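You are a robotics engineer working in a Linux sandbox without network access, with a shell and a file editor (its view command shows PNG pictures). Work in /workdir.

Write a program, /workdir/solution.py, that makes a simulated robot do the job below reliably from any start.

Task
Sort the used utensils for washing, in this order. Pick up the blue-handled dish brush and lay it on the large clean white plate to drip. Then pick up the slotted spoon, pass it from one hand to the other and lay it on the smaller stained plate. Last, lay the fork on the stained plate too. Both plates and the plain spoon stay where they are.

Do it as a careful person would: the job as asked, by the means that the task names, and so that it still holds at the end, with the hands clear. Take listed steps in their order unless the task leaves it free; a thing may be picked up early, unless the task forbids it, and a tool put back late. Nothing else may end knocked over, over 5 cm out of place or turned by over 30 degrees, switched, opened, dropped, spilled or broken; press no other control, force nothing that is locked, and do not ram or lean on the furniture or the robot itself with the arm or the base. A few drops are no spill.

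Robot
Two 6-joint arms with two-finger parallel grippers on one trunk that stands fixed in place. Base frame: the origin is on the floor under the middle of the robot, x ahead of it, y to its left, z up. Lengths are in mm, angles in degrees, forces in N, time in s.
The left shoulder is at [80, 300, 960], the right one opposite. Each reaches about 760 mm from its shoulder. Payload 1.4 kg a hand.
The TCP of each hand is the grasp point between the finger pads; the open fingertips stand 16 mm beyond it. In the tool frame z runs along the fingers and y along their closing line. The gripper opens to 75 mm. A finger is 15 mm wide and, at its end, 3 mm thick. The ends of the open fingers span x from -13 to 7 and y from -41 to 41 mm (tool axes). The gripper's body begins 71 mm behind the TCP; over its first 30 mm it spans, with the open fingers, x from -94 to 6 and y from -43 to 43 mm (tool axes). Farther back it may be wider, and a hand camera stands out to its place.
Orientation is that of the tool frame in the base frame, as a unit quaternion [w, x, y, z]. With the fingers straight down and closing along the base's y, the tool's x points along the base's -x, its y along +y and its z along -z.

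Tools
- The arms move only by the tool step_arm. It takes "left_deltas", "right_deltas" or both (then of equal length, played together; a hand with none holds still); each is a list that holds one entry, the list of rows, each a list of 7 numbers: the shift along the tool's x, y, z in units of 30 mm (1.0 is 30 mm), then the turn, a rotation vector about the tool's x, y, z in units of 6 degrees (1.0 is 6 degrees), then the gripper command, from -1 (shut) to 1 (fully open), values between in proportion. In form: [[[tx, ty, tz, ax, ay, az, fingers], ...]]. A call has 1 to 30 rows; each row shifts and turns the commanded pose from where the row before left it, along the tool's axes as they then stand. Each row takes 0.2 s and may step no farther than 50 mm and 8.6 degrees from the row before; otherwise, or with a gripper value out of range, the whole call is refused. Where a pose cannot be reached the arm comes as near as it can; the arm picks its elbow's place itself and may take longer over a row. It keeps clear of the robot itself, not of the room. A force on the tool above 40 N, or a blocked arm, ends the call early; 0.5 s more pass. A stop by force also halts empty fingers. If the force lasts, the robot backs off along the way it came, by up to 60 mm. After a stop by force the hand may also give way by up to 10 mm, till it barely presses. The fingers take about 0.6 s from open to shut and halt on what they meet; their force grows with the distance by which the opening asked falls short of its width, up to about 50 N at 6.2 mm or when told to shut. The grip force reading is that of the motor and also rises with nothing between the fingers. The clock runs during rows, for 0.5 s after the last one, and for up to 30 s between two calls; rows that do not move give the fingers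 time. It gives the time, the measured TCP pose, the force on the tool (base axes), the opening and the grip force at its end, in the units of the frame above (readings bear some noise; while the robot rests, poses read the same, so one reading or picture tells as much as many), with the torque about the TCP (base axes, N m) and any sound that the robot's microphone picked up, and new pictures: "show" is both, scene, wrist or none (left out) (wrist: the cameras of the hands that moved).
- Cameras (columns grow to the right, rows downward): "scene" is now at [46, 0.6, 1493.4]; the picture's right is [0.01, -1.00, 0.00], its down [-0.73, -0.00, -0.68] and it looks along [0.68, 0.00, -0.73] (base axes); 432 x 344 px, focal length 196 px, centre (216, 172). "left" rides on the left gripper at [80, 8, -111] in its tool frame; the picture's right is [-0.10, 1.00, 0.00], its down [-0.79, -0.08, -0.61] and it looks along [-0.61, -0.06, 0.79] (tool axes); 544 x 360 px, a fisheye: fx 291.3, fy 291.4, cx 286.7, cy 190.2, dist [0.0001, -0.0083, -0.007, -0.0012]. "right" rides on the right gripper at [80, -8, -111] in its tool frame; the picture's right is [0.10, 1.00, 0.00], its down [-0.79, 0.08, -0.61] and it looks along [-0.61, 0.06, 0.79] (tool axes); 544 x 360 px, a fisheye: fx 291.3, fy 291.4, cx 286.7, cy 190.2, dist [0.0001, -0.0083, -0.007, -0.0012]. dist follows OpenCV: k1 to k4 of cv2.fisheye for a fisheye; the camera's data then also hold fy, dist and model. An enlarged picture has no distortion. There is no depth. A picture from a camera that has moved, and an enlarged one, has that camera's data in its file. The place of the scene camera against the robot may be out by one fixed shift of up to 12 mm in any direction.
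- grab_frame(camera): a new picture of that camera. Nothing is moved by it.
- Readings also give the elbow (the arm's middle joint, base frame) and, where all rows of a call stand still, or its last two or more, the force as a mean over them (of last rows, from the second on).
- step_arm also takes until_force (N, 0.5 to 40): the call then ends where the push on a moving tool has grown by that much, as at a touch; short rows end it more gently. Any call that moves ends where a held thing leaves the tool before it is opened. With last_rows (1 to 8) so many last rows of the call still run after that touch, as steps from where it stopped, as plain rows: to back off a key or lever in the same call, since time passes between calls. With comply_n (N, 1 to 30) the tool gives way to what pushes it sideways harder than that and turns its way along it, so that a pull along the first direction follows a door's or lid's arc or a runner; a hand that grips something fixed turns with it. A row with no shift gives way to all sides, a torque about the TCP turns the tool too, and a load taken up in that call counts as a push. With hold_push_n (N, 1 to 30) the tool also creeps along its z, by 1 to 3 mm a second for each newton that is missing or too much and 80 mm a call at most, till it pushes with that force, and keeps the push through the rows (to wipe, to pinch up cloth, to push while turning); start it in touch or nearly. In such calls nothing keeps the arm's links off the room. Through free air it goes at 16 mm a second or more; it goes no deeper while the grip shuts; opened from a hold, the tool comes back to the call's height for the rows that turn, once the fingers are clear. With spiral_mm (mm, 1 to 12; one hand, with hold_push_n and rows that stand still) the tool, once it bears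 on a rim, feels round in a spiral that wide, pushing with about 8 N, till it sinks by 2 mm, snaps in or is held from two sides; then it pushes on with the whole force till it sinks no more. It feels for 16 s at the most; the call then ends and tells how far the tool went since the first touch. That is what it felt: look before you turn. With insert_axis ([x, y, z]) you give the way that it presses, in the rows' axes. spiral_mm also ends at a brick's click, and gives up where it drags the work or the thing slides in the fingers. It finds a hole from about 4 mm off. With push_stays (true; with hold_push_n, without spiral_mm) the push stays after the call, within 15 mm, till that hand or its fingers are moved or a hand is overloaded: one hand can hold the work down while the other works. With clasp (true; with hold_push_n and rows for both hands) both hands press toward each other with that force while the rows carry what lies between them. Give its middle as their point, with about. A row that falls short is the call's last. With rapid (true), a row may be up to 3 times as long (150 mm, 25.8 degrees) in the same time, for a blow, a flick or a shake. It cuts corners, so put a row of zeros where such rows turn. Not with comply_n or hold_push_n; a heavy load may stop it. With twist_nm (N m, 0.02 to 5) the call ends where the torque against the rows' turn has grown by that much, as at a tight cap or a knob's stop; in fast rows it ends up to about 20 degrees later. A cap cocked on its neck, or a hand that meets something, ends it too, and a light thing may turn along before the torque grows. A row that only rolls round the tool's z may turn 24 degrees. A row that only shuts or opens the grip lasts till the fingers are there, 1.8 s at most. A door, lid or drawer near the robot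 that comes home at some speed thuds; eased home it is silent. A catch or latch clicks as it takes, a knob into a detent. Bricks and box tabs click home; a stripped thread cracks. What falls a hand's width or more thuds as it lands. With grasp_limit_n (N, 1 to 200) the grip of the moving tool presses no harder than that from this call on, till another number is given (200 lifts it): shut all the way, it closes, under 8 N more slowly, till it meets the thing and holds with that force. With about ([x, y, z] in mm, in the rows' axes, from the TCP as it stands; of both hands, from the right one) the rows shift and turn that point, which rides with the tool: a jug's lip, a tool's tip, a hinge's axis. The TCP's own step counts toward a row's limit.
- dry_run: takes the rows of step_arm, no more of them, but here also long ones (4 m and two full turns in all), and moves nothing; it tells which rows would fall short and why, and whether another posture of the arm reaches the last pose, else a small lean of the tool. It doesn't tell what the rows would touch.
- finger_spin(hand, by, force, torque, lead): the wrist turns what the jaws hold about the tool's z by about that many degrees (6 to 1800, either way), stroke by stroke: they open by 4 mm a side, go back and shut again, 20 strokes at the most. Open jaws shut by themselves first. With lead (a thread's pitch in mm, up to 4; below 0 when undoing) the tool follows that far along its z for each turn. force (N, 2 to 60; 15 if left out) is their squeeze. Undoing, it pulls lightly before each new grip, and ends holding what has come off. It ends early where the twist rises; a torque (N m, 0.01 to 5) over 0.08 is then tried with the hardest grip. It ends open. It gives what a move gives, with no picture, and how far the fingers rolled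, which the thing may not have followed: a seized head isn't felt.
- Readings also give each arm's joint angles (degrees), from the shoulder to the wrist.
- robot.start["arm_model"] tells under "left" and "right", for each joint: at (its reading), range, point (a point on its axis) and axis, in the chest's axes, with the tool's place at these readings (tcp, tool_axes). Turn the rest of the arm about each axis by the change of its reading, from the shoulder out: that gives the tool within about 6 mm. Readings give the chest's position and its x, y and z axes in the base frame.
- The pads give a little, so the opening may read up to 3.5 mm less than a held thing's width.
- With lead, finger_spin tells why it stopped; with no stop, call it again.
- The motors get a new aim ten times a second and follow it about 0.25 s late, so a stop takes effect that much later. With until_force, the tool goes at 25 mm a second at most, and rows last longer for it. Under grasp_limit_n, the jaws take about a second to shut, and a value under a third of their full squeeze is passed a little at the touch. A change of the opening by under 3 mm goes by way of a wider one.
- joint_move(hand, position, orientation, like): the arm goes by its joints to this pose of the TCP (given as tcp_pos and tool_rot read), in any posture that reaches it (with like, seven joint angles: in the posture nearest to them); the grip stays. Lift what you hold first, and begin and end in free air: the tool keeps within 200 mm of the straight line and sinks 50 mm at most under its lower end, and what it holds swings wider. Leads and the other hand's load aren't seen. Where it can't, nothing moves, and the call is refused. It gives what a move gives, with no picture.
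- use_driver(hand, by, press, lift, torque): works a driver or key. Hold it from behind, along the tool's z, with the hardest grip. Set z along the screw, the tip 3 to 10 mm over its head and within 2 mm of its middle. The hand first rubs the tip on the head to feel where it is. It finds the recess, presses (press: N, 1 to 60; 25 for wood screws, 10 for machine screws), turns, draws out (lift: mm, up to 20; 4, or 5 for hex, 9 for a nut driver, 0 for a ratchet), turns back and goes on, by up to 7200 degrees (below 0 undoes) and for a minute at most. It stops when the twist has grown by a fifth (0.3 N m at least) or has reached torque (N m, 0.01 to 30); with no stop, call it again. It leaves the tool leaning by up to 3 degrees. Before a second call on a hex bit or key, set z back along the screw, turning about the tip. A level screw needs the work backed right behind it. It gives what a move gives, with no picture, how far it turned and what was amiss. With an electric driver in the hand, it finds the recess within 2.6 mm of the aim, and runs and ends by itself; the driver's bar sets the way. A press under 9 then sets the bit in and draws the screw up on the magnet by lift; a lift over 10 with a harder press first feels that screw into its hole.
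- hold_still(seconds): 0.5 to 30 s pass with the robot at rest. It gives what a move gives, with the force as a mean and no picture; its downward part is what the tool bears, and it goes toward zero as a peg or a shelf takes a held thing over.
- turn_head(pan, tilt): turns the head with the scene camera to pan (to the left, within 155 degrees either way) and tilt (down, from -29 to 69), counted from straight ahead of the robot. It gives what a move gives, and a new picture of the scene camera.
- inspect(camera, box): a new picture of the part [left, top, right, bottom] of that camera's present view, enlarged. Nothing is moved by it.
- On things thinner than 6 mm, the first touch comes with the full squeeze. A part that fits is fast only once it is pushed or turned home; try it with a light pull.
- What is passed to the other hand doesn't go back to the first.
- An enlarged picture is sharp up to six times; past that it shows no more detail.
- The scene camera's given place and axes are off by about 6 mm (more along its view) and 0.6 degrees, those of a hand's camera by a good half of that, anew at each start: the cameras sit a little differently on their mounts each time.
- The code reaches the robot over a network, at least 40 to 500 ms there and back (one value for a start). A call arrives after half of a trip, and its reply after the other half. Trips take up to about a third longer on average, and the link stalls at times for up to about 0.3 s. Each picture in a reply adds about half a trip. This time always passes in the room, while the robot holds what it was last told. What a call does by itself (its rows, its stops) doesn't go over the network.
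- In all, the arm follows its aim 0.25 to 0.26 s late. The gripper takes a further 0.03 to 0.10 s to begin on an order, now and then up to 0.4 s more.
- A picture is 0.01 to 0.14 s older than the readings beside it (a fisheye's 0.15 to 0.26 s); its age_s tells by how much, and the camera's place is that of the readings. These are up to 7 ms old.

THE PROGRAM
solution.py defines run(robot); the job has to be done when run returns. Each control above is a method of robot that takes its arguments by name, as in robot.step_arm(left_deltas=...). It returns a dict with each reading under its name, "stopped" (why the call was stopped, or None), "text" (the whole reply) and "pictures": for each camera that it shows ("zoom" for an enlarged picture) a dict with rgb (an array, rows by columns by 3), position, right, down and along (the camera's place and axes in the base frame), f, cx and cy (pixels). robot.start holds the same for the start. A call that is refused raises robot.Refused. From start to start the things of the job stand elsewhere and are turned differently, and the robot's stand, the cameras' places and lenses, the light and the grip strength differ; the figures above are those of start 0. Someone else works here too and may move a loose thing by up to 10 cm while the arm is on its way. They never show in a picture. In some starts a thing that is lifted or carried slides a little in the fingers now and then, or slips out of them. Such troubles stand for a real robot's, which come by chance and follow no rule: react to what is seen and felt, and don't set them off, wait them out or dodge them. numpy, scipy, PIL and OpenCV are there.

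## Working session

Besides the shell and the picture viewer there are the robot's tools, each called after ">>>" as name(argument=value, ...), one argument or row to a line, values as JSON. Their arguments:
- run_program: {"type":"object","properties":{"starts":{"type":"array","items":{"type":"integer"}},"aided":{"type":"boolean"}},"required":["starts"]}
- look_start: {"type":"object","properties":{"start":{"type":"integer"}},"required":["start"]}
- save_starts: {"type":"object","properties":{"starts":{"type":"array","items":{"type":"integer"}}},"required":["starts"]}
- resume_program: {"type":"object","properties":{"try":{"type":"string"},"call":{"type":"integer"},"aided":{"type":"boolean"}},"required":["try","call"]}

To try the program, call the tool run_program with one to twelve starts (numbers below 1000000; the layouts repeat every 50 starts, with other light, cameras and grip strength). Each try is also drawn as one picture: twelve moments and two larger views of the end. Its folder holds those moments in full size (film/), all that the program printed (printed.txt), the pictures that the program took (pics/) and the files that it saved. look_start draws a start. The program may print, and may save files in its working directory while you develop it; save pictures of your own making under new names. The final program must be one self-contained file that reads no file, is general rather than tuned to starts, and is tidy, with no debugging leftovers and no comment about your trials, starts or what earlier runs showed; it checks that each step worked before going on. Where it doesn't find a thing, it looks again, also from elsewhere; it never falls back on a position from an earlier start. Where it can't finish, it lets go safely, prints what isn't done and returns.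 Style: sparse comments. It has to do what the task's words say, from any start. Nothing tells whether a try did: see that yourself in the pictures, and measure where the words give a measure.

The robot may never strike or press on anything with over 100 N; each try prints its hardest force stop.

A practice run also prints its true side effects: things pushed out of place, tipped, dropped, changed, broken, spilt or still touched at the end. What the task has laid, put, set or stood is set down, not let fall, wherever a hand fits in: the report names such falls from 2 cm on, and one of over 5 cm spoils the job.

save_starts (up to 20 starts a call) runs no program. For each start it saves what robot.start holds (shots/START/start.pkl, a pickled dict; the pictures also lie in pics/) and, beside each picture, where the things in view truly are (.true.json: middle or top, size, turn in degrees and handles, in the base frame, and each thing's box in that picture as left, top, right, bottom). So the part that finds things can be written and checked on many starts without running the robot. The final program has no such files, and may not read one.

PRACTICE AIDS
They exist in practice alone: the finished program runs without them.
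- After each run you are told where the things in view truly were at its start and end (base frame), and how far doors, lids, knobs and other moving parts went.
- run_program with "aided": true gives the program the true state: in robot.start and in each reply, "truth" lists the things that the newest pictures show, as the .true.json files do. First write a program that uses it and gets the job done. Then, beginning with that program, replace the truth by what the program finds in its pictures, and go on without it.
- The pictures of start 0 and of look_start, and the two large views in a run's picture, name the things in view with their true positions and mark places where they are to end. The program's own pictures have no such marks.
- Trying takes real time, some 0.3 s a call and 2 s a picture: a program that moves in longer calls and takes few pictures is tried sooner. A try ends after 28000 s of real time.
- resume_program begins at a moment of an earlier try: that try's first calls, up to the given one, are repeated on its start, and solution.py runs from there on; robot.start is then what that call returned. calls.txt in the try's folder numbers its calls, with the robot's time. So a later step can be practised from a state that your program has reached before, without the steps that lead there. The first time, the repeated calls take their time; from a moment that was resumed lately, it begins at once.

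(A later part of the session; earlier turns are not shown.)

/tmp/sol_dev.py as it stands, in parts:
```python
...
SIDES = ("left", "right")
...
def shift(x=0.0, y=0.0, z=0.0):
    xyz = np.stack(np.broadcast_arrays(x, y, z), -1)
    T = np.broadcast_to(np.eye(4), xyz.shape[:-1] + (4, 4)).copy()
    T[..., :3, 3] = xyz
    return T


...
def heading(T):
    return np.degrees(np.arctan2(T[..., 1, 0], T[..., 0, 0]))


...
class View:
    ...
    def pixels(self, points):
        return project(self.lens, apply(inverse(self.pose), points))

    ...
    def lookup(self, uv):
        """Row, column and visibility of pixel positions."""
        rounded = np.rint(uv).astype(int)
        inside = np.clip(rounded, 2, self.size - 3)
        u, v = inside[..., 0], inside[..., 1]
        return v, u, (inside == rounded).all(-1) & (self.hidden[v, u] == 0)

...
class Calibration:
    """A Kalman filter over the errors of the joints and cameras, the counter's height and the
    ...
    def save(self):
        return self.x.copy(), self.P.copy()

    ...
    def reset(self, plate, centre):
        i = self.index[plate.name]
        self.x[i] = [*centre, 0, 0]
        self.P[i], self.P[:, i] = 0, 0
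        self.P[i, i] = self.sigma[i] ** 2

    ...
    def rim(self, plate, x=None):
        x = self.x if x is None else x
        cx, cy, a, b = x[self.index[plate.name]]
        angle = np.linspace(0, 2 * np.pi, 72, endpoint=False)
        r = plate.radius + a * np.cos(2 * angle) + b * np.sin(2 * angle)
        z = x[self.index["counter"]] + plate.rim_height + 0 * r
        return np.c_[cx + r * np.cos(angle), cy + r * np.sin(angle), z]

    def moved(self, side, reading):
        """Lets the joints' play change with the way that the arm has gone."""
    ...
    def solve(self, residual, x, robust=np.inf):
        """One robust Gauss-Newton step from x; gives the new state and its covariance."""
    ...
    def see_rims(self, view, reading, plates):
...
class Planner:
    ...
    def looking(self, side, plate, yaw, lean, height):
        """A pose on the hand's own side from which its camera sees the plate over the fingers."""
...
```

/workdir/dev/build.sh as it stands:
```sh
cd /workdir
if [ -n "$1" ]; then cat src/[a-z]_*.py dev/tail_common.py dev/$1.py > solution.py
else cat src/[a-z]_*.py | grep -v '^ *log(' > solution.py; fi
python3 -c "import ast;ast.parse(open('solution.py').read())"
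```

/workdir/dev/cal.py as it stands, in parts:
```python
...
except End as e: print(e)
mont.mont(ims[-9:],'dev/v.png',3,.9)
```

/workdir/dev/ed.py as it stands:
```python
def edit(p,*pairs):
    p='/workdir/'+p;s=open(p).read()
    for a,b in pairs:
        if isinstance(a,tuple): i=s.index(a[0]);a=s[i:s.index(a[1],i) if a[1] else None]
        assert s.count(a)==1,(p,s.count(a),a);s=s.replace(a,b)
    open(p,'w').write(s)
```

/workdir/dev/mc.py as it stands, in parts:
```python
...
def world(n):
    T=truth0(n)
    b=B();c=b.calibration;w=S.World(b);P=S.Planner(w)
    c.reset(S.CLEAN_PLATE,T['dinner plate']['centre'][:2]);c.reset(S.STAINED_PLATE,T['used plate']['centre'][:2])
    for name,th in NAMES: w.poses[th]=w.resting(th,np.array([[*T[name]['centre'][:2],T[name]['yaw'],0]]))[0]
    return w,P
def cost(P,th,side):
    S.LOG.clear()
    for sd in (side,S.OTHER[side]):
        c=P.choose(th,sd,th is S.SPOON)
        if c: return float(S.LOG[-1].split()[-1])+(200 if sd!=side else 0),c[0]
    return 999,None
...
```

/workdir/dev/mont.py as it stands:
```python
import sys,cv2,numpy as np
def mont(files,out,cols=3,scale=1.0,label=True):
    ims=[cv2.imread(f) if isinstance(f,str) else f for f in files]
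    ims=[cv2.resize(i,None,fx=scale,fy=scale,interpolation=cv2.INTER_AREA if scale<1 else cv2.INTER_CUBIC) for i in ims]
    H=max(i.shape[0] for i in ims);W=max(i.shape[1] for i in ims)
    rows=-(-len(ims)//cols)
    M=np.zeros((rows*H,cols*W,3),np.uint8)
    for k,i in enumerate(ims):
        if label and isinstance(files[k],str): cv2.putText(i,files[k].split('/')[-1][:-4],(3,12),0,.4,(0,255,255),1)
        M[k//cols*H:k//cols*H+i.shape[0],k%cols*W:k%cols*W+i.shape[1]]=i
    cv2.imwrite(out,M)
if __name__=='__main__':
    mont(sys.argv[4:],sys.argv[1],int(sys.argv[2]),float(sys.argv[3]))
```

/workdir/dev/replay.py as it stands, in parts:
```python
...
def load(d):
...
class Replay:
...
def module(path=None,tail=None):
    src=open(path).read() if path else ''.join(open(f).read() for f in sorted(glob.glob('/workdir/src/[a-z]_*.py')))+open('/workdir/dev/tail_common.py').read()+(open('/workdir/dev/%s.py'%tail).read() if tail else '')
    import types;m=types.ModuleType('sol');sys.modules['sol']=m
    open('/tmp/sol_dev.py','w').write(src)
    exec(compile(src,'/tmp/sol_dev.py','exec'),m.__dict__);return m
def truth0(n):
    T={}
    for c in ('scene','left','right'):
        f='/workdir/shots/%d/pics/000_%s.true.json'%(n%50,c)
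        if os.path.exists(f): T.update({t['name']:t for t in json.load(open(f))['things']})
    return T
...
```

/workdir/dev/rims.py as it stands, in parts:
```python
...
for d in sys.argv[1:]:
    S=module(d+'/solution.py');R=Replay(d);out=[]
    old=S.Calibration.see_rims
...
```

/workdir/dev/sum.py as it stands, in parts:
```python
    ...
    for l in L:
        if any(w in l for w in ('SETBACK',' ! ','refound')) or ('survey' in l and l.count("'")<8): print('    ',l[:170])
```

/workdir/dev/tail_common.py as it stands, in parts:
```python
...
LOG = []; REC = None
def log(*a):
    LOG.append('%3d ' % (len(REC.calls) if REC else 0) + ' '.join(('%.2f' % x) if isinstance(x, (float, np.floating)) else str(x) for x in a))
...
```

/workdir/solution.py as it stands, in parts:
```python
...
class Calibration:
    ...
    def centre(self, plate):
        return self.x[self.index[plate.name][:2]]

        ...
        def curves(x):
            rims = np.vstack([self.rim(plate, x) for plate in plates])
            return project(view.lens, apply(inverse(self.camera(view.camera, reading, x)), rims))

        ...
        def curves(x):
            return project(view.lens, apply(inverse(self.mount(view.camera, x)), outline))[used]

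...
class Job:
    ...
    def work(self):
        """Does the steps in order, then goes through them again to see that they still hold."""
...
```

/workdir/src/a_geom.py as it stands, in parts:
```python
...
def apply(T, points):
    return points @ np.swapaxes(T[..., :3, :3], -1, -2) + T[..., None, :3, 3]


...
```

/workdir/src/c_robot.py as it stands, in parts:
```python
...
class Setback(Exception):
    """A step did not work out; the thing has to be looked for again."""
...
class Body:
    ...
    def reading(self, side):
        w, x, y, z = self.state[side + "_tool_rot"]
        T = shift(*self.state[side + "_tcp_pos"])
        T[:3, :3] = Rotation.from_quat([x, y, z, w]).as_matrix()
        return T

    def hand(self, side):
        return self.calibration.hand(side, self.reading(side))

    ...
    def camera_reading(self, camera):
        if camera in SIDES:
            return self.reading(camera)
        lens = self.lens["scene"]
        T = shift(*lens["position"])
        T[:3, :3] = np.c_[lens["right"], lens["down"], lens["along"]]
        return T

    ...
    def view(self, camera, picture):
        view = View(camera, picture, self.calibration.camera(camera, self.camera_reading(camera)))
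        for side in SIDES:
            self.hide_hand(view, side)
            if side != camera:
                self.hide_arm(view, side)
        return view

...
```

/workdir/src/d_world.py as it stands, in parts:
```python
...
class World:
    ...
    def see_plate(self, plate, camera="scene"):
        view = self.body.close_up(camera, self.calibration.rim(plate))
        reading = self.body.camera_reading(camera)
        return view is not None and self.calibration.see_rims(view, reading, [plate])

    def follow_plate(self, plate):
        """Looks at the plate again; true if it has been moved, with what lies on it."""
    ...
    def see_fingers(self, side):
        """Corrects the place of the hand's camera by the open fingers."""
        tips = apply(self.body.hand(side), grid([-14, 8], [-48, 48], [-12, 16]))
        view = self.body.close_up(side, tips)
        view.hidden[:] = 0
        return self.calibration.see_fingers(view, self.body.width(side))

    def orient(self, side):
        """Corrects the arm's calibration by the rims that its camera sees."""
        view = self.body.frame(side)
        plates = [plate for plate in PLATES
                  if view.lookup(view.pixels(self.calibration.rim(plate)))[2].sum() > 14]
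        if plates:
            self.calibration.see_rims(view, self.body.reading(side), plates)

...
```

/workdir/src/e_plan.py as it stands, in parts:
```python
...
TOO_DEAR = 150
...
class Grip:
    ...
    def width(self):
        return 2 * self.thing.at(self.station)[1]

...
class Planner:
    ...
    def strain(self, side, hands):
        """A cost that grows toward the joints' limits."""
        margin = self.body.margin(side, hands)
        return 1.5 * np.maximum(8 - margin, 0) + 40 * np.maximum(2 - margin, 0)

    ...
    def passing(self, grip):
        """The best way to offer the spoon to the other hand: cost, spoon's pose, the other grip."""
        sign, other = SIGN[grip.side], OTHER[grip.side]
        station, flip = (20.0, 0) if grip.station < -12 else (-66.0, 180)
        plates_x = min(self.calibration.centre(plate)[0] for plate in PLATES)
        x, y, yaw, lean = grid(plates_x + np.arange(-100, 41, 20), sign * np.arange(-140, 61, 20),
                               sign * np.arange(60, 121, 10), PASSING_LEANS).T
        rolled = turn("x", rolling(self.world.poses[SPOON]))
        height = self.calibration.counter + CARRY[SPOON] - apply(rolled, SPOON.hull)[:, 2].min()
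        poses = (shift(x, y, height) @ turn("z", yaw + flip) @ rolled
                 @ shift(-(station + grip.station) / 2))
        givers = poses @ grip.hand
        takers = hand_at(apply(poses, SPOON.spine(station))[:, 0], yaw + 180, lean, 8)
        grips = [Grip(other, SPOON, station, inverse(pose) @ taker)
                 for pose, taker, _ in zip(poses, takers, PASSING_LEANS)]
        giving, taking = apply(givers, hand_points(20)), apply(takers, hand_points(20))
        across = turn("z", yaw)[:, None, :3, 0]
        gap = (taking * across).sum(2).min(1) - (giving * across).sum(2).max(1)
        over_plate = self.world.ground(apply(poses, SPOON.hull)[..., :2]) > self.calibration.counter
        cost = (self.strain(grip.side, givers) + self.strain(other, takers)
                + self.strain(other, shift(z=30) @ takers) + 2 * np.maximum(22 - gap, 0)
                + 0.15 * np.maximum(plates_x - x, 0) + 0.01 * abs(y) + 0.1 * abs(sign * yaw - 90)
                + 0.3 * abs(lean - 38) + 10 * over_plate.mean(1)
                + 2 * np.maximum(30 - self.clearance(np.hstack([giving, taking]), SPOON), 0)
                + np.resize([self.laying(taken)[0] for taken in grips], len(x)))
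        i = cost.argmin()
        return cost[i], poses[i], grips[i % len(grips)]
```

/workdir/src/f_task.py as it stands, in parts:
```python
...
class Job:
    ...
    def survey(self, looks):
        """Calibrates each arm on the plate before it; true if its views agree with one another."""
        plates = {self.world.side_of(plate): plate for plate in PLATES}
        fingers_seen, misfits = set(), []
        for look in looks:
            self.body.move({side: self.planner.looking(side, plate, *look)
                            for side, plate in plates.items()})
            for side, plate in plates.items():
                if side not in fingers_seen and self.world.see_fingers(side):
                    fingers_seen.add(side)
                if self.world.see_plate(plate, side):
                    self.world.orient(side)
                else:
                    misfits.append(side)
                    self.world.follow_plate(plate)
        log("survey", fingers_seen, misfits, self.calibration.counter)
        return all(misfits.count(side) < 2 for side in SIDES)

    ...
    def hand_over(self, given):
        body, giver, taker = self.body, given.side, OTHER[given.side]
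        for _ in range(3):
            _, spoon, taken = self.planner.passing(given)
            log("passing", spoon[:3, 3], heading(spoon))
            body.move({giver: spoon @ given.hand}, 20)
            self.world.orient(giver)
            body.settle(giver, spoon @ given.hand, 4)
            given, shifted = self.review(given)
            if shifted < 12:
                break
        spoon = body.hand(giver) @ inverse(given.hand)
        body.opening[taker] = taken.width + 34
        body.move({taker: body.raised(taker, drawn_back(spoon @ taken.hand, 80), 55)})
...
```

```bash
cd /workdir; python3 - <<'E'
import sys; sys.path.insert(0,'dev')
from ed import edit
edit('src/e_plan.py',("(20.0, 0) if grip.station < -12 else (-66.0, 180)","(20.0, 0) if grip.hand[0, 2] > 0 else (-66.0, 180)"),
("""                + self.strain(other, shift(z=30) @ takers) + 2 * np.maximum(22 - gap, 0)
""","""                + self.strain(other, shift(z=30) @ takers) + 0.8 * np.maximum(22 - gap, 0) ** 2
"""))
edit('src/f_task.py',("""            _, spoon, taken = self.planner.passing(given)
            log("passing", spoon[:3, 3], heading(spoon))
""","""            cost, spoon, taken = self.planner.passing(given)
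            log("passing", cost, spoon[:3, 3], heading(spoon))
            if cost > TOO_DEAR:
                raise Setback("the other hand can't take it as it is held")
"""))
edit('dev/sum.py',("('survey' in l and l.count(\"'\")<8)","('survey' in l and (l.count(\"'\")!=4 or '[]' not in l))"))
E
cat >> dev/tail_common.py <<'E'
_see_rims = Calibration.see_rims
def _logged(self, view, reading, plates):
    x0, P0 = self.save()
    ok = _see_rims(self, view, reading, plates)
    log('rim', view.camera, '%.0f' % ((self.x - x0) @ np.linalg.solve(P0, self.x - x0)) if ok else 'FAIL')
    return ok
Calibration.see_rims = _logged
E
cat >> dev/sum.py <<'E'
    f=[l.split()[2][0]+l.split()[0]+':'+l.split()[3] for l in L if ' rim ' in l and ('FAIL' in l or float(l.split()[3])>20)]
    if f: print('     rims',' '.join(f))
E
sh dev/build.sh t_full; cat > /tmp/t.py <<'E'
import sys,time; sys.path.insert(0,'/workdir/dev')
from replay import *
S=module(tail='t_full')
# feed the recorded survey pictures of older runs through the new edge fit
for d in sys.argv[1:]:
    start,calls=load(d);R=Replay(d);j=S.Job(R);b=j.body;w=j.world;S.LOG.clear();out=[]
    T=truth0(int(d.split('start')[1]));j.calibration.reset(S.CLEAN_PLATE,np.array(T['dinner plate']['centre'][:2])+4);j.calibration.reset(S.STAINED_PLATE,np.array(T['used plate']['centre'][:2])-4)
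    t=time.time()
    for n,k,r in calls[:26]:
        if n in('step_arm','turn_head'):
            b.state=r
            if n=='turn_head': b.lens['scene']=r['pictures']['scene']
            for s in S.SIDES: j.calibration.moved(s,b.reading(s))
        elif n=='inspect' and k['camera']=='scene' and k['box'][2]-k['box'][0]<110:
            v=b.view('scene',r['pictures']['zoom']);p=S.CLEAN_PLATE if k['box'][0]>200 else S.STAINED_PLATE
            out.append('s%d'%j.calibration.see_rims(v,b.camera_reading('scene'),[p]))
        elif n=='inspect' and k['camera']!='scene':
            v=b.view(k['camera'],r['pictures']['zoom']);v.hidden[:]=0
            out.append('f%d'%j.calibration.see_fingers(v,b.width(k['camera'])))
        elif n=='grab_frame':
            s=k['camera'];v=b.view(s,r['pictures'][s]);pl=[p for p in S.PLATES if v.lookup(v.pixels(j.calibration.rim(p)))[2].sum()>14]
            j.calibration.see_rims(v,b.reading(s),pl);out.append(s[0]+S.LOG[-1].split()[-1])
    print(d[-12:],' '.join(out),'%.0fs'%(time.time()-t),flush=True)
E
timeout 560 python3 /tmp/t.py runs/013_start{14,15,16,17,18,20,25,26,27,29,35,39} runs/012_start{8,10,13}
```

```text
/013_start14 s1 s1 f1 l10 f1 r2 l2 r4 l1 r1 l6 r0 s1 3s
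/013_start15 s1 s1 f1 l7 f1 r4 l4 s1 r0 l3 s1 r1 l3 s1 r0 3s
/013_start16 s1 s1 f1 l5 f1 r1 l2 r2 l1 r0 l2 r1 s1 3s
/013_start17 s1 s1 f1 l2 f1 r2 l17 s1 r1 l9 r0 l10 r1 s1 3s
/013_start18 s1 s1 f1 l14 f1 r7 l24 r8 l11 r1 l4 r1 3s
/013_start20 s1 s1 f1 l10 f1 r1 l27 r2 l16 r1 l6 r1 s0 3s
/013_start25 s1 s1 f1 l1 f1 r9 l2 r9 l1 r3 l2 r9 s0 3s
/013_start26 s1 s1 f1 l2 f1 r8 l4 r2 l1 r2 l3 r7 s1 3s
/013_start27 s1 s1 f1 l4 f1 r1 f1 l2 r1 l1 r0 l1 r0 3s
/013_start29 s1 s1 f1 l5 f1 r16 f1 l2 r6 f1 l1 r6 l1 r5 s1 2s
/013_start35 s1 s1 f1 l3 f1 r1 l3 r2 l2 r2 l1 r0 s1 s1 3s
/013_start39 s1 s1 f1 l2 f1 r4 l5 r1 l2 r0 l1 r1 s1 3s
s/012_start8 s1 s1 f1 l8 f1 r1 l3 r1 l1 r2 l2 r0 s1 3s
/012_start10 s1 s1 f1 l6 f1 r2 l1 r2 l1 r1 l3 r1 s1 s1 3s
/012_start13 s1 s1 f1 l8 f1 r3 f0 l3 r3 f1 l1 r1 f0 l2 r2 3s
```

```bash
cd /workdir; cat > /tmp/t2.py <<'E'
import sys,time; sys.path.insert(0,'/workdir/dev')
from replay import *
import mont
S=module(tail='t_full');ims=[]
for a in sys.argv[1:]:
    d,side=a.split(':');start,calls=load(d);R=Replay(d);j=S.Job(R);b=j.body;w=j.world;S.LOG.clear();out=[];cnt=0
    T=truth0(int(d.split('start')[1]));j.calibration.reset(S.CLEAN_PLATE,np.array(T['dinner plate']['centre'][:2])+4);j.calibration.reset(S.STAINED_PLATE,np.array(T['used plate']['centre'][:2])-4)
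    for n,k,r in calls[:26]:
        if n in('step_arm','turn_head'):
            b.state=r
            if n=='turn_head': b.lens['scene']=r['pictures']['scene']
            for s in S.SIDES: j.calibration.moved(s,b.reading(s))
        elif n=='inspect' and k['camera']=='scene' and k['box'][2]-k['box'][0]<110:
            v=b.view('scene',r['pictures']['zoom']);p=S.CLEAN_PLATE if k['box'][0]>200 else S.STAINED_PLATE
            j.calibration.see_rims(v,b.camera_reading('scene'),[p])
        elif n=='inspect' and k['camera']!='scene':
            v=b.view(k['camera'],r['pictures']['zoom']);v.hidden[:]=0
            j.calibration.see_fingers(v,b.width(k['camera']))
        elif n=='grab_frame':
            s=k['camera'];v=b.view(s,r['pictures'][s]);pl=[p for p in S.PLATES if v.lookup(v.pixels(j.calibration.rim(p)))[2].sum()>14]
            uv0=np.vstack([v.pixels(j.calibration.rim(p)) for p in pl])
            j.calibration.see_rims(v,b.reading(s),pl)
            if s==side and cnt<2:
                cnt+=1;v=b.view(s,r['pictures'][s]);im=np.ascontiguousarray(v.rgb[...,::-1]).astype(np.uint8)
                for u,w_ in np.clip(uv0,-99,999): cv2.circle(im,(int(u),int(w_)),1,(255,0,0),-1)
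                for u,w_ in np.clip(np.vstack([v.pixels(j.calibration.rim(p)) for p in pl]),-99,999): cv2.circle(im,(int(round(u)),int(round(w_))),1,(0,0,255),-1)
                cv2.putText(im,a[-12:]+S.LOG[-1][-4:],(5,15),0,.5,(0,255,255),1);ims.append(im[:290])
mont.mont(ims,'dev/v.png',2,1.2)
E
python3 /tmp/t2.py runs/013_start18:left runs/013_start20:left runs/013_start29:right
```

```text
(no output)
```

View /workdir/dev/v.png

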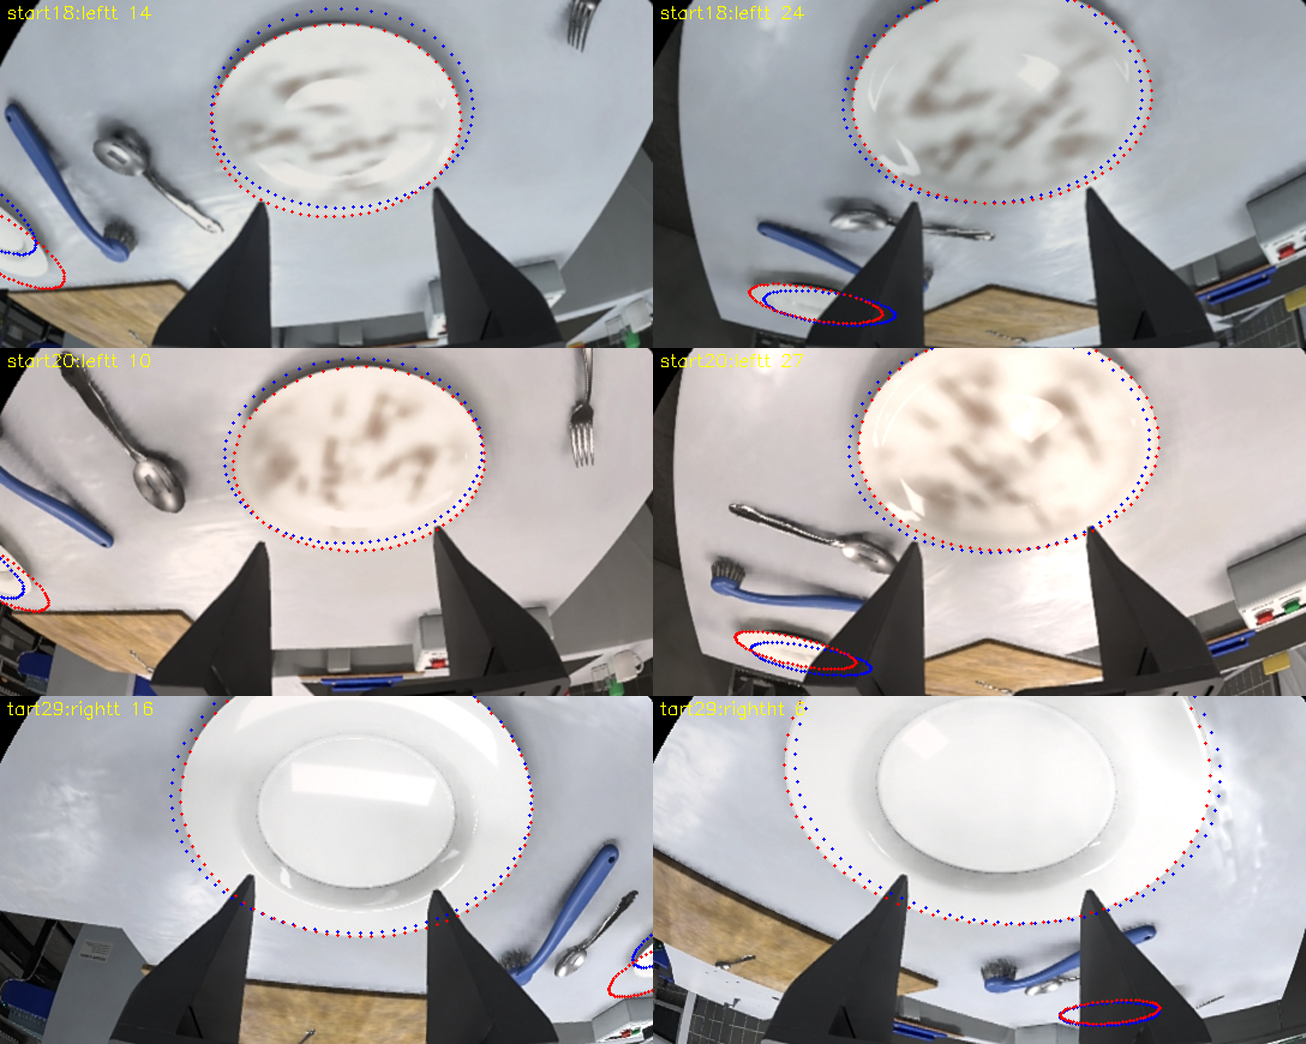

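```bash
cd /workdir; python3 - <<'E'
import sys; sys.path.insert(0,'dev')
from ed import edit
edit('src/f_task.py',("""                if self.world.see_plate(plate, side):
                    self.world.orient(side)
                else:
                    misfits.append(side)
                    self.world.follow_plate(plate)
""","""                if not self.world.see_plate(plate, side):
                    misfits.append(side)
                    self.world.follow_plate(plate)
        for side in SIDES:
            self.world.orient(side)
"""))
E
sh dev/build.sh t_full
```

```text
(no output)
```

>>> run_program(
  starts=[13,15,17,19,21,22,23,24,25,28,29,35],
  aided=true,
)

```text
start 13: the program did not end by itself; ended at 9 s after 8 calls; force stops 0; side effects: none; picture: runs/014_start13/film.png
truly, at the start (base frame, mm): dish brush middle [637.0, -161.0, 888.0], turned -156.0 degrees; dinner plate middle [493.0, -402.0, 880.0], turned 99.0 degrees; slotted spoon middle [526.0, 3.0, 878.0], turned -3.0 degrees; used plate middle [478.0, 173.0, 878.0], turned 75.0 degrees; fork middle [512.0, 394.0, 878.0], turned -59.0 degrees; top bench drawer unit drawer middle [618.0, 150.0, 744.0], slid to 0.0 (shut 0.0, open 475.0); left bench cupboard door middle [419.0, -283.0, 491.0], turned to 0.0 degrees (shut 0.0, open 108.0); second bench drawer unit drawer middle [618.0, 150.0, 609.0], slid to 0.0 (shut 0.0, open 475.0)
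truly, at the end (base frame, mm): dish brush middle [637.0, -161.0, 888.0], turned -156.0 degrees; dinner plate middle [493.0, -402.0, 880.0], turned 99.0 degrees; slotted spoon middle [526.0, 3.0, 878.0], turned -3.0 degrees; used plate middle [478.0, 173.0, 878.0], turned 75.0 degrees; fork middle [512.0, 394.0, 878.0], turned -59.0 degrees
truly, parts that move: top bench drawer unit drawer slides from 0 (shut) to 475 (open) mm: 0 at the start, 0 to 0 on the way, 0 at the end; left bench cupboard door turns from 0 (shut) to 108 (open) degrees: 0 at the start, 0 to 0 on the way, 0 at the end; second bench drawer unit drawer slides from 0 (shut) to 475 (open) mm: 0 at the start, 0 to 0 on the way, 0 at the end

start 15: the program did not end by itself; ended at 5 s after 6 calls; force stops 0; side effects: none; picture: runs/014_start15/film.png
truly, at the start (base frame, mm): dish brush middle [502.0, -128.0, 888.0], turned 1.0 degrees; dinner plate middle [471.0, -434.0, 880.0], turned 145.0 degrees; slotted spoon middle [496.0, -39.0, 878.0], turned -178.0 degrees; used plate middle [509.0, 200.0, 878.0], turned 2.0 degrees; fork middle [443.0, 459.0, 878.0], turned 12.0 degrees; top bench drawer unit drawer middle [568.0, 200.0, 744.0], slid to 0.0 (shut 0.0, open 475.0)
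truly, at the end (base frame, mm): dish brush middle [502.0, -128.0, 888.0], turned 1.0 degrees; dinner plate middle [471.0, -434.0, 880.0], turned 145.0 degrees; slotted spoon middle [496.0, -39.0, 878.0], turned -178.0 degrees; used plate middle [509.0, 200.0, 878.0], turned 2.0 degrees; fork middle [443.0, 459.0, 878.0], turned 12.0 degrees
truly, parts that move: top bench drawer unit drawer slides from 0 (shut) to 475 (open) mm: 0 at the start, 0 to 0 on the way, 0 at the end

start 17: the program did not end by itself; ended at 6 s after 6 calls; force stops 0; side effects: none; picture: runs/014_start17/film.png
truly, at the start (base frame, mm): dish brush middle [445.0, -85.0, 888.0], turned 178.0 degrees; dinner plate middle [444.0, -293.0, 880.0], turned -99.0 degrees; slotted spoon middle [427.0, 35.0, 878.0], turned -17.0 degrees; used plate middle [500.0, 213.0, 878.0], turned -90.0 degrees; fork middle [440.0, 430.0, 878.0], turned -59.0 degrees; top bench drawer unit drawer middle [568.0, 200.0, 744.0], slid to 0.0 (shut 0.0, open 475.0)
truly, at the end (base frame, mm): dish brush middle [445.0, -85.0, 888.0], turned 178.0 degrees; dinner plate middle [444.0, -293.0, 880.0], turned -99.0 degrees; slotted spoon middle [427.0, 35.0, 878.0], turned -17.0 degrees; used plate middle [500.0, 213.0, 878.0], turned -90.0 degrees; fork middle [440.0, 430.0, 878.0], turned -59.0 degrees
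truly, parts that move: top bench drawer unit drawer slides from 0 (shut) to 475 (open) mm: 0 at the start, 0 to 0 on the way, 0 at the end

start 19: the program did not end by itself; ended at 5 s after 6 calls; force stops 0; side effects: none; picture: runs/014_start19/film.png
truly, at the start (base frame, mm): dish brush middle [576.0, -80.0, 888.0], turned 0.0 degrees; dinner plate middle [527.0, -284.0, 880.0], turned -173.0 degrees; slotted spoon middle [538.0, 4.0, 878.0], turned 5.0 degrees; used plate middle [497.0, 243.0, 878.0], turned 105.0 degrees; fork middle [512.0, 490.0, 878.0], turned 62.0 degrees; top bench drawer unit drawer middle [568.0, 250.0, 744.0], slid to 0.0 (shut 0.0, open 475.0)
truly, at the end (base frame, mm): dish brush middle [576.0, -80.0, 888.0], turned 0.0 degrees; dinner plate middle [527.0, -284.0, 880.0], turned -173.0 degrees; slotted spoon middle [538.0, 4.0, 878.0], turned 5.0 degrees; used plate middle [497.0, 243.0, 878.0], turned 105.0 degrees; fork middle [512.0, 490.0, 878.0], turned 62.0 degrees
truly, parts that move: top bench drawer unit drawer slides from 0 (shut) to 475 (open) mm: 0 at the start, 0 to 0 on the way, 0 at the end

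start 21: the program did not end by itself; ended at 7 s after 6 calls; force stops 0; side effects: none; picture: runs/014_start21/film.png
truly, at the start (base frame, mm): dish brush middle [526.0, -128.0, 888.0], turned 10.0 degrees; dinner plate middle [537.0, -373.0, 880.0], turned -74.0 degrees; slotted spoon middle [492.0, -35.0, 878.0], turned -178.0 degrees; used plate middle [459.0, 169.0, 878.0], turned -65.0 degrees; fork middle [410.0, 441.0, 878.0], turned 151.0 degrees; top bench drawer unit drawer middle [568.0, 250.0, 744.0], slid to 0.0 (shut 0.0, open 475.0)
truly, at the end (base frame, mm): dish brush middle [526.0, -128.0, 888.0], turned 10.0 degrees; dinner plate middle [537.0, -373.0, 880.0], turned -74.0 degrees; slotted spoon middle [492.0, -35.0, 878.0], turned -178.0 degrees; used plate middle [459.0, 169.0, 878.0], turned -65.0 degrees; fork middle [410.0, 441.0, 878.0], turned 151.0 degrees
truly, parts that move: top bench drawer unit drawer slides from 0 (shut) to 475 (open) mm: 0 at the start, 0 to 0 on the way, 0 at the end

start 22: the program did not end by itself; ended at 6 s after 6 calls; force stops 0; side effects: none; picture: runs/014_start22/film.png
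truly, at the start (base frame, mm): dish brush middle [532.0, -180.0, 888.0], turned 0.0 degrees; dinner plate middle [512.0, -443.0, 880.0], turned -146.0 degrees; slotted spoon middle [552.0, -90.0, 878.0], turned 0.0 degrees; used plate middle [436.0, 102.0, 878.0], turned -73.0 degrees; fork middle [411.0, 355.0, 878.0], turned 42.0 degrees; top bench drawer unit drawer middle [568.0, 150.0, 744.0], slid to 0.0 (shut 0.0, open 475.0)
truly, at the end (base frame, mm): dish brush middle [532.0, -180.0, 888.0], turned 0.0 degrees; dinner plate middle [512.0, -443.0, 880.0], turned -146.0 degrees; slotted spoon middle [552.0, -90.0, 878.0], turned 0.0 degrees; used plate middle [436.0, 102.0, 878.0], turned -73.0 degrees; fork middle [411.0, 355.0, 878.0], turned 42.0 degrees
truly, parts that move: top bench drawer unit drawer slides from 0 (shut) to 475 (open) mm: 0 at the start, 0 to 0 on the way, 0 at the end

start 23: the program did not end by itself; ended at 7 s after 6 calls; force stops 0; side effects: none; picture: runs/014_start23/film.png
truly, at the start (base frame, mm): dish brush middle [610.0, -80.0, 888.0], turned 0.0 degrees; dinner plate middle [501.0, -278.0, 880.0], turned 87.0 degrees; slotted spoon middle [630.0, 10.0, 878.0], turned 0.0 degrees; used plate middle [537.0, 167.0, 878.0], turned -172.0 degrees; fork middle [482.0, 455.0, 878.0], turned 4.0 degrees; top bench drawer unit drawer middle [568.0, 250.0, 744.0], slid to 0.0 (shut 0.0, open 475.0)
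truly, at the end (base frame, mm): dish brush middle [610.0, -80.0, 888.0], turned 0.0 degrees; dinner plate middle [501.0, -278.0, 880.0], turned 87.0 degrees; slotted spoon middle [630.0, 10.0, 878.0], turned 0.0 degrees; used plate middle [537.0, 167.0, 878.0], turned -172.0 degrees; fork middle [482.0, 455.0, 878.0], turned 4.0 degrees
truly, parts that move: top bench drawer unit drawer slides from 0 (shut) to 475 (open) mm: 0 at the start, 0 to 0 on the way, 0 at the end

start 24: the program did not end by itself; ended at 7 s after 6 calls; force stops 0; side effects: none; picture: runs/014_start24/film.png
truly, at the start (base frame, mm): dish brush middle [456.0, -80.0, 888.0], turned 0.0 degrees; dinner plate middle [428.0, -313.0, 880.0], turned -29.0 degrees; slotted spoon middle [514.0, -11.0, 878.0], turned 176.0 degrees; used plate middle [478.0, 261.0, 878.0], turned -119.0 degrees; fork middle [484.0, 479.0, 878.0], turned 140.0 degrees; top bench drawer unit drawer middle [568.0, 250.0, 744.0], slid to 0.0 (shut 0.0, open 475.0)
truly, at the end (base frame, mm): dish brush middle [456.0, -80.0, 888.0], turned 0.0 degrees; dinner plate middle [428.0, -313.0, 880.0], turned -29.0 degrees; slotted spoon middle [514.0, -11.0, 878.0], turned 176.0 degrees; used plate middle [478.0, 261.0, 878.0], turned -119.0 degrees; fork middle [484.0, 479.0, 878.0], turned 140.0 degrees
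truly, parts that move: top bench drawer unit drawer slides from 0 (shut) to 475 (open) mm: 0 at the start, 0 to 0 on the way, 0 at the end

start 25: the program did not end by itself; ended at 11 s after 8 calls; force stops 0; side effects: none; picture: runs/014_start25/film.png
truly, at the start (base frame, mm): dish brush middle [597.0, -33.0, 888.0], turned -4.0 degrees; dinner plate middle [587.0, -354.0, 880.0], turned -1.0 degrees; slotted spoon middle [477.0, 112.0, 878.0], turned -26.0 degrees; used plate middle [645.0, 299.0, 878.0], turned 94.0 degrees; fork middle [437.0, 440.0, 878.0], turned -78.0 degrees; top bench drawer unit drawer middle [668.0, 300.0, 744.0], slid to 0.0 (shut 0.0, open 475.0); right bench cupboard door middle [469.0, -417.0, 491.0], turned to 0.0 degrees (shut 0.0, open 108.0)
truly, at the end (base frame, mm): dish brush middle [597.0, -33.0, 888.0], turned -4.0 degrees; dinner plate middle [587.0, -354.0, 880.0], turned -1.0 degrees; slotted spoon middle [477.0, 112.0, 878.0], turned -26.0 degrees; used plate middle [645.0, 299.0, 878.0], turned 94.0 degrees; fork middle [437.0, 440.0, 878.0], turned -78.0 degrees
truly, parts that move: top bench drawer unit drawer slides from 0 (shut) to 475 (open) mm: 0 at the start, 0 to 0 on the way, 0 at the end; right bench cupboard door turns from 0 (shut) to 108 (open) degrees: 0 at the start, 0 to 0 on the way, 0 at the end

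start 28: the program did not end by itself; ended at 6 s after 6 calls; force stops 0; side effects: none; picture: runs/014_start28/film.png
truly, at the start (base frame, mm): dish brush middle [427.0, -117.0, 888.0], turned 11.0 degrees; dinner plate middle [418.0, -347.0, 880.0], turned 101.0 degrees; slotted spoon middle [455.0, 56.0, 878.0], turned -170.0 degrees; used plate middle [381.0, 221.0, 878.0], turned -177.0 degrees; fork middle [436.0, 431.0, 878.0], turned -106.0 degrees; top bench drawer unit drawer middle [568.0, 250.0, 744.0], slid to 0.0 (shut 0.0, open 475.0)
truly, at the end (base frame, mm): dish brush middle [427.0, -117.0, 888.0], turned 11.0 degrees; dinner plate middle [418.0, -347.0, 880.0], turned 101.0 degrees; slotted spoon middle [455.0, 56.0, 878.0], turned -170.0 degrees; used plate middle [381.0, 221.0, 878.0], turned -177.0 degrees; fork middle [436.0, 431.0, 878.0], turned -106.0 degrees
truly, parts that move: top bench drawer unit drawer slides from 0 (shut) to 475 (open) mm: 0 at the start, 0 to 0 on the way, 0 at the end

start 29: the program did not end by itself; ended at 9 s after 6 calls; force stops 0; side effects: none; picture: runs/014_start29/film.png
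truly, at the start (base frame, mm): dish brush middle [633.0, -130.0, 888.0], turned 0.0 degrees; dinner plate middle [538.0, -373.0, 880.0], turned 66.0 degrees; slotted spoon middle [653.0, -40.0, 878.0], turned 0.0 degrees; used plate middle [633.0, 170.0, 878.0], turned -90.0 degrees; fork middle [540.0, 325.0, 878.0], turned 19.0 degrees; top bench drawer unit drawer middle [568.0, 200.0, 744.0], slid to 0.0 (shut 0.0, open 475.0)
truly, at the end (base frame, mm): dish brush middle [633.0, -130.0, 888.0], turned 0.0 degrees; dinner plate middle [538.0, -373.0, 880.0], turned 66.0 degrees; slotted spoon middle [653.0, -40.0, 878.0], turned 0.0 degrees; used plate middle [633.0, 170.0, 878.0], turned -90.0 degrees; fork middle [540.0, 325.0, 878.0], turned 19.0 degrees
truly, parts that move: top bench drawer unit drawer slides from 0 (shut) to 475 (open) mm: 0 at the start, 0 to 0 on the way, 0 at the end

start 35: the program did not end by itself; ended at 6 s after 6 calls; force stops 0; side effects: none; picture: runs/014_start35/film.png
truly, at the start (base frame, mm): dish brush middle [627.0, -130.0, 888.0], turned 0.0 degrees; dinner plate middle [545.0, -361.0, 880.0], turned -101.0 degrees; slotted spoon middle [647.0, -40.0, 878.0], turned 0.0 degrees; used plate middle [546.0, 183.0, 878.0], turned -86.0 degrees; fork middle [563.0, 432.0, 878.0], turned 87.0 degrees; top bench drawer unit drawer middle [568.0, 200.0, 744.0], slid to 0.0 (shut 0.0, open 475.0)
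truly, at the end (base frame, mm): dish brush middle [627.0, -130.0, 888.0], turned 0.0 degrees; dinner plate middle [545.0, -361.0, 880.0], turned -101.0 degrees; slotted spoon middle [647.0, -40.0, 878.0], turned 0.0 degrees; used plate middle [546.0, 183.0, 878.0], turned -86.0 degrees; fork middle [563.0, 432.0, 878.0], turned 87.0 degrees
truly, parts that move: top bench drawer unit drawer slides from 0 (shut) to 475 (open) mm: 0 at the start, 0 to 0 on the way, 0 at the end
```

```bash
cd /workdir; ls runs/014_start15 runs/014_start13; cat runs/014_start15/printed.txt | tail -20; cat runs/014_start15/calls.txt | cut -c1-200; cat runs/014_start13/calls.txt | cut -c1-200; cat runs/014_start15/log.txt; ulimit -a | head -20; free -m
```

```text
runs/014_start13:
calls.txt
film
film.png
pics
printed.txt
solution.py

runs/014_start15:
calls.txt
film
film.png
pics
printed.txt
solution.py
1 2.8 s step_arm
2 4.0 s turn_head
3 4.1 s inspect
4 4.5 s inspect
5 4.7 s inspect
6 5.1 s inspect
1 1.8 s step_arm
2 3.6 s step_arm
3 6.4 s step_arm
4 7.6 s turn_head
5 7.7 s inspect
6 8.2 s inspect
7 8.5 s inspect
8 8.8 s inspect
real-time non-blocking time  (microseconds, -R) unlimited
core file size              (blocks, -c) 0
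data seg size               (kbytes, -d) unlimited
scheduling priority                 (-e) 0
file size                   (blocks, -f) unlimited
pending signals                     (-i) 15872
max locked memory           (kbytes, -l) 8192
max memory size             (kbytes, -m) unlimited
open files                          (-n) 20000
pipe size                (512 bytes, -p) 8
POSIX message queues         (bytes, -q) 819200
real-time priority                  (-r) 0
stack size                  (kbytes, -s) 8192
cpu time                   (seconds, -t) unlimited
max user processes                  (-u) 15872
virtual memory              (kbytes, -v) unlimited
file locks                          (-x) unlimited
               total        used        free      shared  buff/cache   available
Mem:            3984         247        3833          13          57        3737
Swap:              0           0           0cat: runs/014_start15/log.txt: No such file or directory
```

```bash
cd /workdir; python3 - <<'E'
import sys; sys.path.insert(0,'dev')
from ed import edit
edit('src/a_geom.py',("return points @ np.swapaxes","return np.atleast_2d(points) @ np.swapaxes"))
E
sh dev/build.sh t_full; cat > /tmp/t3.py <<'E'
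import sys,time,resource;sys.path.insert(0,'/workdir/dev')
from mc import *
w,P=world(15);P.body.lens=load('runs/013_start15')[0]['pictures']
print(P.looking('left',S.STAINED_PLATE,45,25,110))
for n in (15,25,18):
    w,P=world(n);t=time.time();print(cost(P,S.SPOON,'right'),time.time()-t)
print(resource.getrusage(0).ru_maxrss/1e3,'MB')
E
python3 /tmp/t3.py; /usr/bin/time -f %MkB python3 /tmp/t.py runs/013_start15
```

```text
[[ -0.6   0.7   0.3 479. ]
 [  0.6   0.7  -0.3 230. ]
 [ -0.4   0.   -0.9 978. ]
 [  0.    0.    0.    1. ]]
(1.41, array([ 14., 180.,  39.,   0.])) 0.6297845840454102
(28.6, array([-42.,   0.,  45.,  20.])) 1.240013599395752
(13.51, array([ 14., 180.,  45.,   0.])) 1.0148422718048096
138.896 MBbash: /usr/bin/time: No such file or directory
```

>>> run_program(
  starts=[15],
  aided=true,
)

```text
start 15: the program ran to its end; ended at 572 s after 484 calls; force stops 0; side effects: none; picture: runs/015_start15/film.png
truly, at the start (base frame, mm): dish brush middle [502.0, -128.0, 888.0], turned 1.0 degrees; dinner plate middle [471.0, -434.0, 880.0], turned 145.0 degrees; slotted spoon middle [496.0, -39.0, 878.0], turned -178.0 degrees; used plate middle [509.0, 200.0, 878.0], turned 2.0 degrees; fork middle [443.0, 459.0, 878.0], turned 12.0 degrees; top bench drawer unit drawer middle [568.0, 200.0, 744.0], slid to 0.0 (shut 0.0, open 475.0)
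truly, at the end (base frame, mm): dish brush middle [434.0, -124.0, 888.0], turned 2.0 degrees; dinner plate middle [471.0, -434.0, 880.0], turned 145.0 degrees; slotted spoon middle [496.0, -39.0, 878.0], turned -178.0 degrees; used plate middle [509.0, 200.0, 878.0], turned 2.0 degrees; fork middle [443.0, 459.0, 878.0], turned 12.0 degrees
truly, parts that move: top bench drawer unit drawer slides from 0 (shut) to 475 (open) mm: 0 at the start, 0 to 0 on the way, 0 at the end; second bench drawer unit drawer slides from 0 (shut) to 475 (open) mm: 0 at the start, 0 to 0 on the way, 0 at the end; red stop button slides from 0 (shut) to 4 (open) mm: -0 at the start, -0 to -0 on the way, -0 at the end; green wash button slides from 0 (shut) to 4 (open) mm: -0 at the start, -0 to -0 on the way, -0 at the end; left bench cupboard door turns from 0 (shut) to 108 (open) degrees: 0 at the start, 0 to 0 on the way, 0 at the end
Starting over with the dish brush: the large plate is not to be seen
Starting over with the dish brush: the large plate is not to be seen
Starting over with the dish brush: the dish brush is no longer where it was
Starting over with the dish brush: the large plate is not to be seen
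Starting over with the dish brush: the large plate is not to be seen
Starting over with the dish brush: the large plate is not to be seen
Starting over with the dish brush: the large plate is not to be seen
Starting over with the dish brush: the large plate is not to be seen
Starting over with the dish brush: the large plate is not to be seen
Starting over with the dish brush: the large plate is not to be seen
Starting over with the dish brush: the large plate is not to be seen
Starting over with the dish brush: the large plate is not to be seen
Not done: laying the dish brush on the large plate
Not done: passing the slotted spoon and laying it on the stained plate
Not done: laying the fork on the stained plate
```

```bash
cd /workdir; head -70 runs/015_start15/log.txt | cut -c1-120 | awk '{printf "%s;", $0} END {print ""}'; cat > dev/cal.py <<'E'
import sys; sys.path.insert(0,'/workdir/dev')
from replay import *
import mont
d=sys.argv[1];cams=sys.argv[2].split(',');first=int(sys.argv[3]);stop=int(sys.argv[4])
S=module(tail='t_full') if len(sys.argv)>5 else module(d+'/solution.py')
R=Replay(d,stop);ims=[]
old=S.Calibration.fit_edges
def fe(self,view,image,curves,*a):
    uv0=curves(self.x);x0=self.x.copy()
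    ok=old(self,view,image,curves,*a)
    if view.camera in cams and R.n>=first:
        side=view.camera
        im=np.ascontiguousarray(view.rgb[...,::-1]).astype(np.uint8)
        for u,v in np.clip(uv0,-99,999): cv2.circle(im,(int(u),int(v)),2,(255,0,0),-1)
        for u,v in np.clip(curves(self.x),-99,999): cv2.circle(im,(int(u),int(v)),2,(0,0,255),-1)
        cv2.putText(im,'%d %s'%(R.n,ok),(5,25),0,.8,(0,255,255),2)
        im=cv2.resize(im,None,fx=.6,fy=.6,interpolation=cv2.INTER_AREA)
        ims.append(im);i=self.index
        print(R.n,side,ok,*(('off',self.x[i[side,'offset']],'mount',self.x[i[side,'mount']]) if side!='scene' else ()),'scene',self.x[i['scene']],'%.1f'%self.counter,self.centre(S.STAINED_PLATE),self.x[i['large plate']])
    return ok
S.Calibration.fit_edges=fe
try: S.Job(R).work()
except End as e: print(e)
mont.mont(ims[:12],'dev/v.png',4,1)
E
python3 dev/cal.py runs/015_start15 right,scene 0 32
```

```text
  4 rim scene 5;  6 rim scene 1;  9 rim right 8; 11 rim left 9; 13 rim right 1; 14 rim left 3; 16 rim right 2; 17 rim left 3; 19 rim right 1; 20 rim left 2; 21 rim left 4; 22 rim right 0; 22 survey {'right', 'left'} [] 873.58; 29 find dish brush 0.91 0.00; 37 find slotted spoon 0.73 0.00; 45 find fork 0.82 0.00; 46 rim scene 0; 47 find dish brush 0.89 0.00; 47 choose dish brush right [ 0.  0. 15.  0.] 0.10; 49 rim right 5; 50 follow dish brush 0.84 [-2.3 -1.7 -0.3] -0.18; 52 follow dish brush 0.82 [-0.7 -0.1  0. ] -0.06; 55 hold right 18.70 18.15; 56 hold right 18.70 18.15; 57 rim scene FAIL; 59 rim scene FAIL; 60 rim scene FAIL; 61 rim scene FAIL; 63 rim scene FAIL; 64 rim scene FAIL; 65 rim scene FAIL; 65 SETBACK dish brush: the large plate is not to be seen; 75 rim scene 0; 81 find dish brush 0.91 -2.33; 81 choose dish brush right [ 0.  0.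 15.  0.] 0.10; 83 rim right 2; 84 follow dish brush 0.84 [-0.6 -0.8 -0.1] 0.07; 86 follow dish brush 0.79 [-1.9 -0.3  0. ] -0.29; 90 hold right 18.50 18.15; 91 hold right 18.50 18.15; 92 rim scene FAIL; 94 rim scene FAIL; 95 rim scene FAIL; 96 rim scene FAIL; 98 rim scene FAIL; 99 rim scene FAIL;100 rim scene FAIL;100 SETBACK dish brush: the large plate is not to be seen;110 rim scene 0;116 find dish brush 0.91 -2.17;116 choose dish brush right [ 0.  0. 15.  0.] 0.10;118 rim right 1;119 follow dish brush 0.75 [-73.8   6.5  -0.1] 0.42;119 SETBACK dish brush: the dish brush is no longer where it was;123 rim scene 0;129 find dish brush 0.89 0.02;129 choose dish brush right [ 0.  0. 15.  0.] 0.09;131 rim right 1;132 follow dish brush 0.85 [-0.6  0.2 -0.1] -0.07;134 follow dish brush 0.81 [-0.2 -0.2  0. ] -0.24;138 hold right 18.40 18.15;140 hold right 18.40 18.15;141 rim scene FAIL;143 rim scene FAIL;144 rim scene FAIL;145 rim scene FAIL;147 rim scene FAIL;148 rim scene FAIL;149 rim scene FAIL;149 SETBACK dish brush: the large plate is not to be seen;
4 scene True scene [ 0.3 -0.1  0.1  6.8 -2.1  6.8] 883.5 [0. 0.] [ 468.7 -441.4   -0.2    0.1]
6 scene True scene [ 0.2 -0.  -0.1  5.6 -1.6  7. ] 885.2 [502.9 189.9] [ 468.2 -441.2   -0.4   -0. ]
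8 right True off [-0.  0. -0. -0.  0. -0.] mount [-0.1  0.1  0.2  2.4  1.   5. ] scene [ 0.2 -0.  -0.1  5.6 -1.6  7. ] 885.2 [502.9 189.9] [ 468.2 -441.2   -0.4   -0. ]
9 right True off [-1.3  0.1 -1.3  1.2 -2.5  2.3] mount [-0.1  0.2  0.2  2.3  1.1  4.9] scene [ 0.3 -0.1 -0.2  1.8  6.2 14.6] 874.8 [501.9 194.3] [ 468.1 -436.7   -0.4   -0.1]
13 right True off [-1.   0.3 -1.5  1.2 -2.6  2.3] mount [0.  0.2 0.2 2.3 1.3 5. ] scene [ 0.1  0.1  0.1 -3.8  1.4 17.6] 873.7 [507.4 197.7] [ 469.9 -433.8   -0.5   -0. ]
16 right True off [-1.5  0.3 -1.3  1.1 -2.9  2.4] mount [0.2 0.2 0.3 2.2 1.6 5.1] scene [ 0.1  0.2  0.2 -4.4  0.4 18.5] 872.7 [508.7 197.1] [ 469.4 -434.6   -0.6    0.1]
19 right True off [-1.6  0.4 -1.4  1.1 -3.   2.4] mount [0.2 0.1 0.2 2.4 1.6 5.2] scene [ 0.1  0.4  0.4 -5.5 -0.9 19.9] 872.7 [511.5 196.4] [ 469.8 -435.1   -0.6    0. ]
22 right True off [-1.3  0.1 -1.1  1.1 -3.   2.3] mount [0.2 0.2 0.2 2.3 1.6 5.2] scene [ 0.2  0.6  0.6 -9.9 -0.9 20.8] 873.6 [514.  198.4] [ 469.4 -432.5   -0.6   -0. ]
end
```

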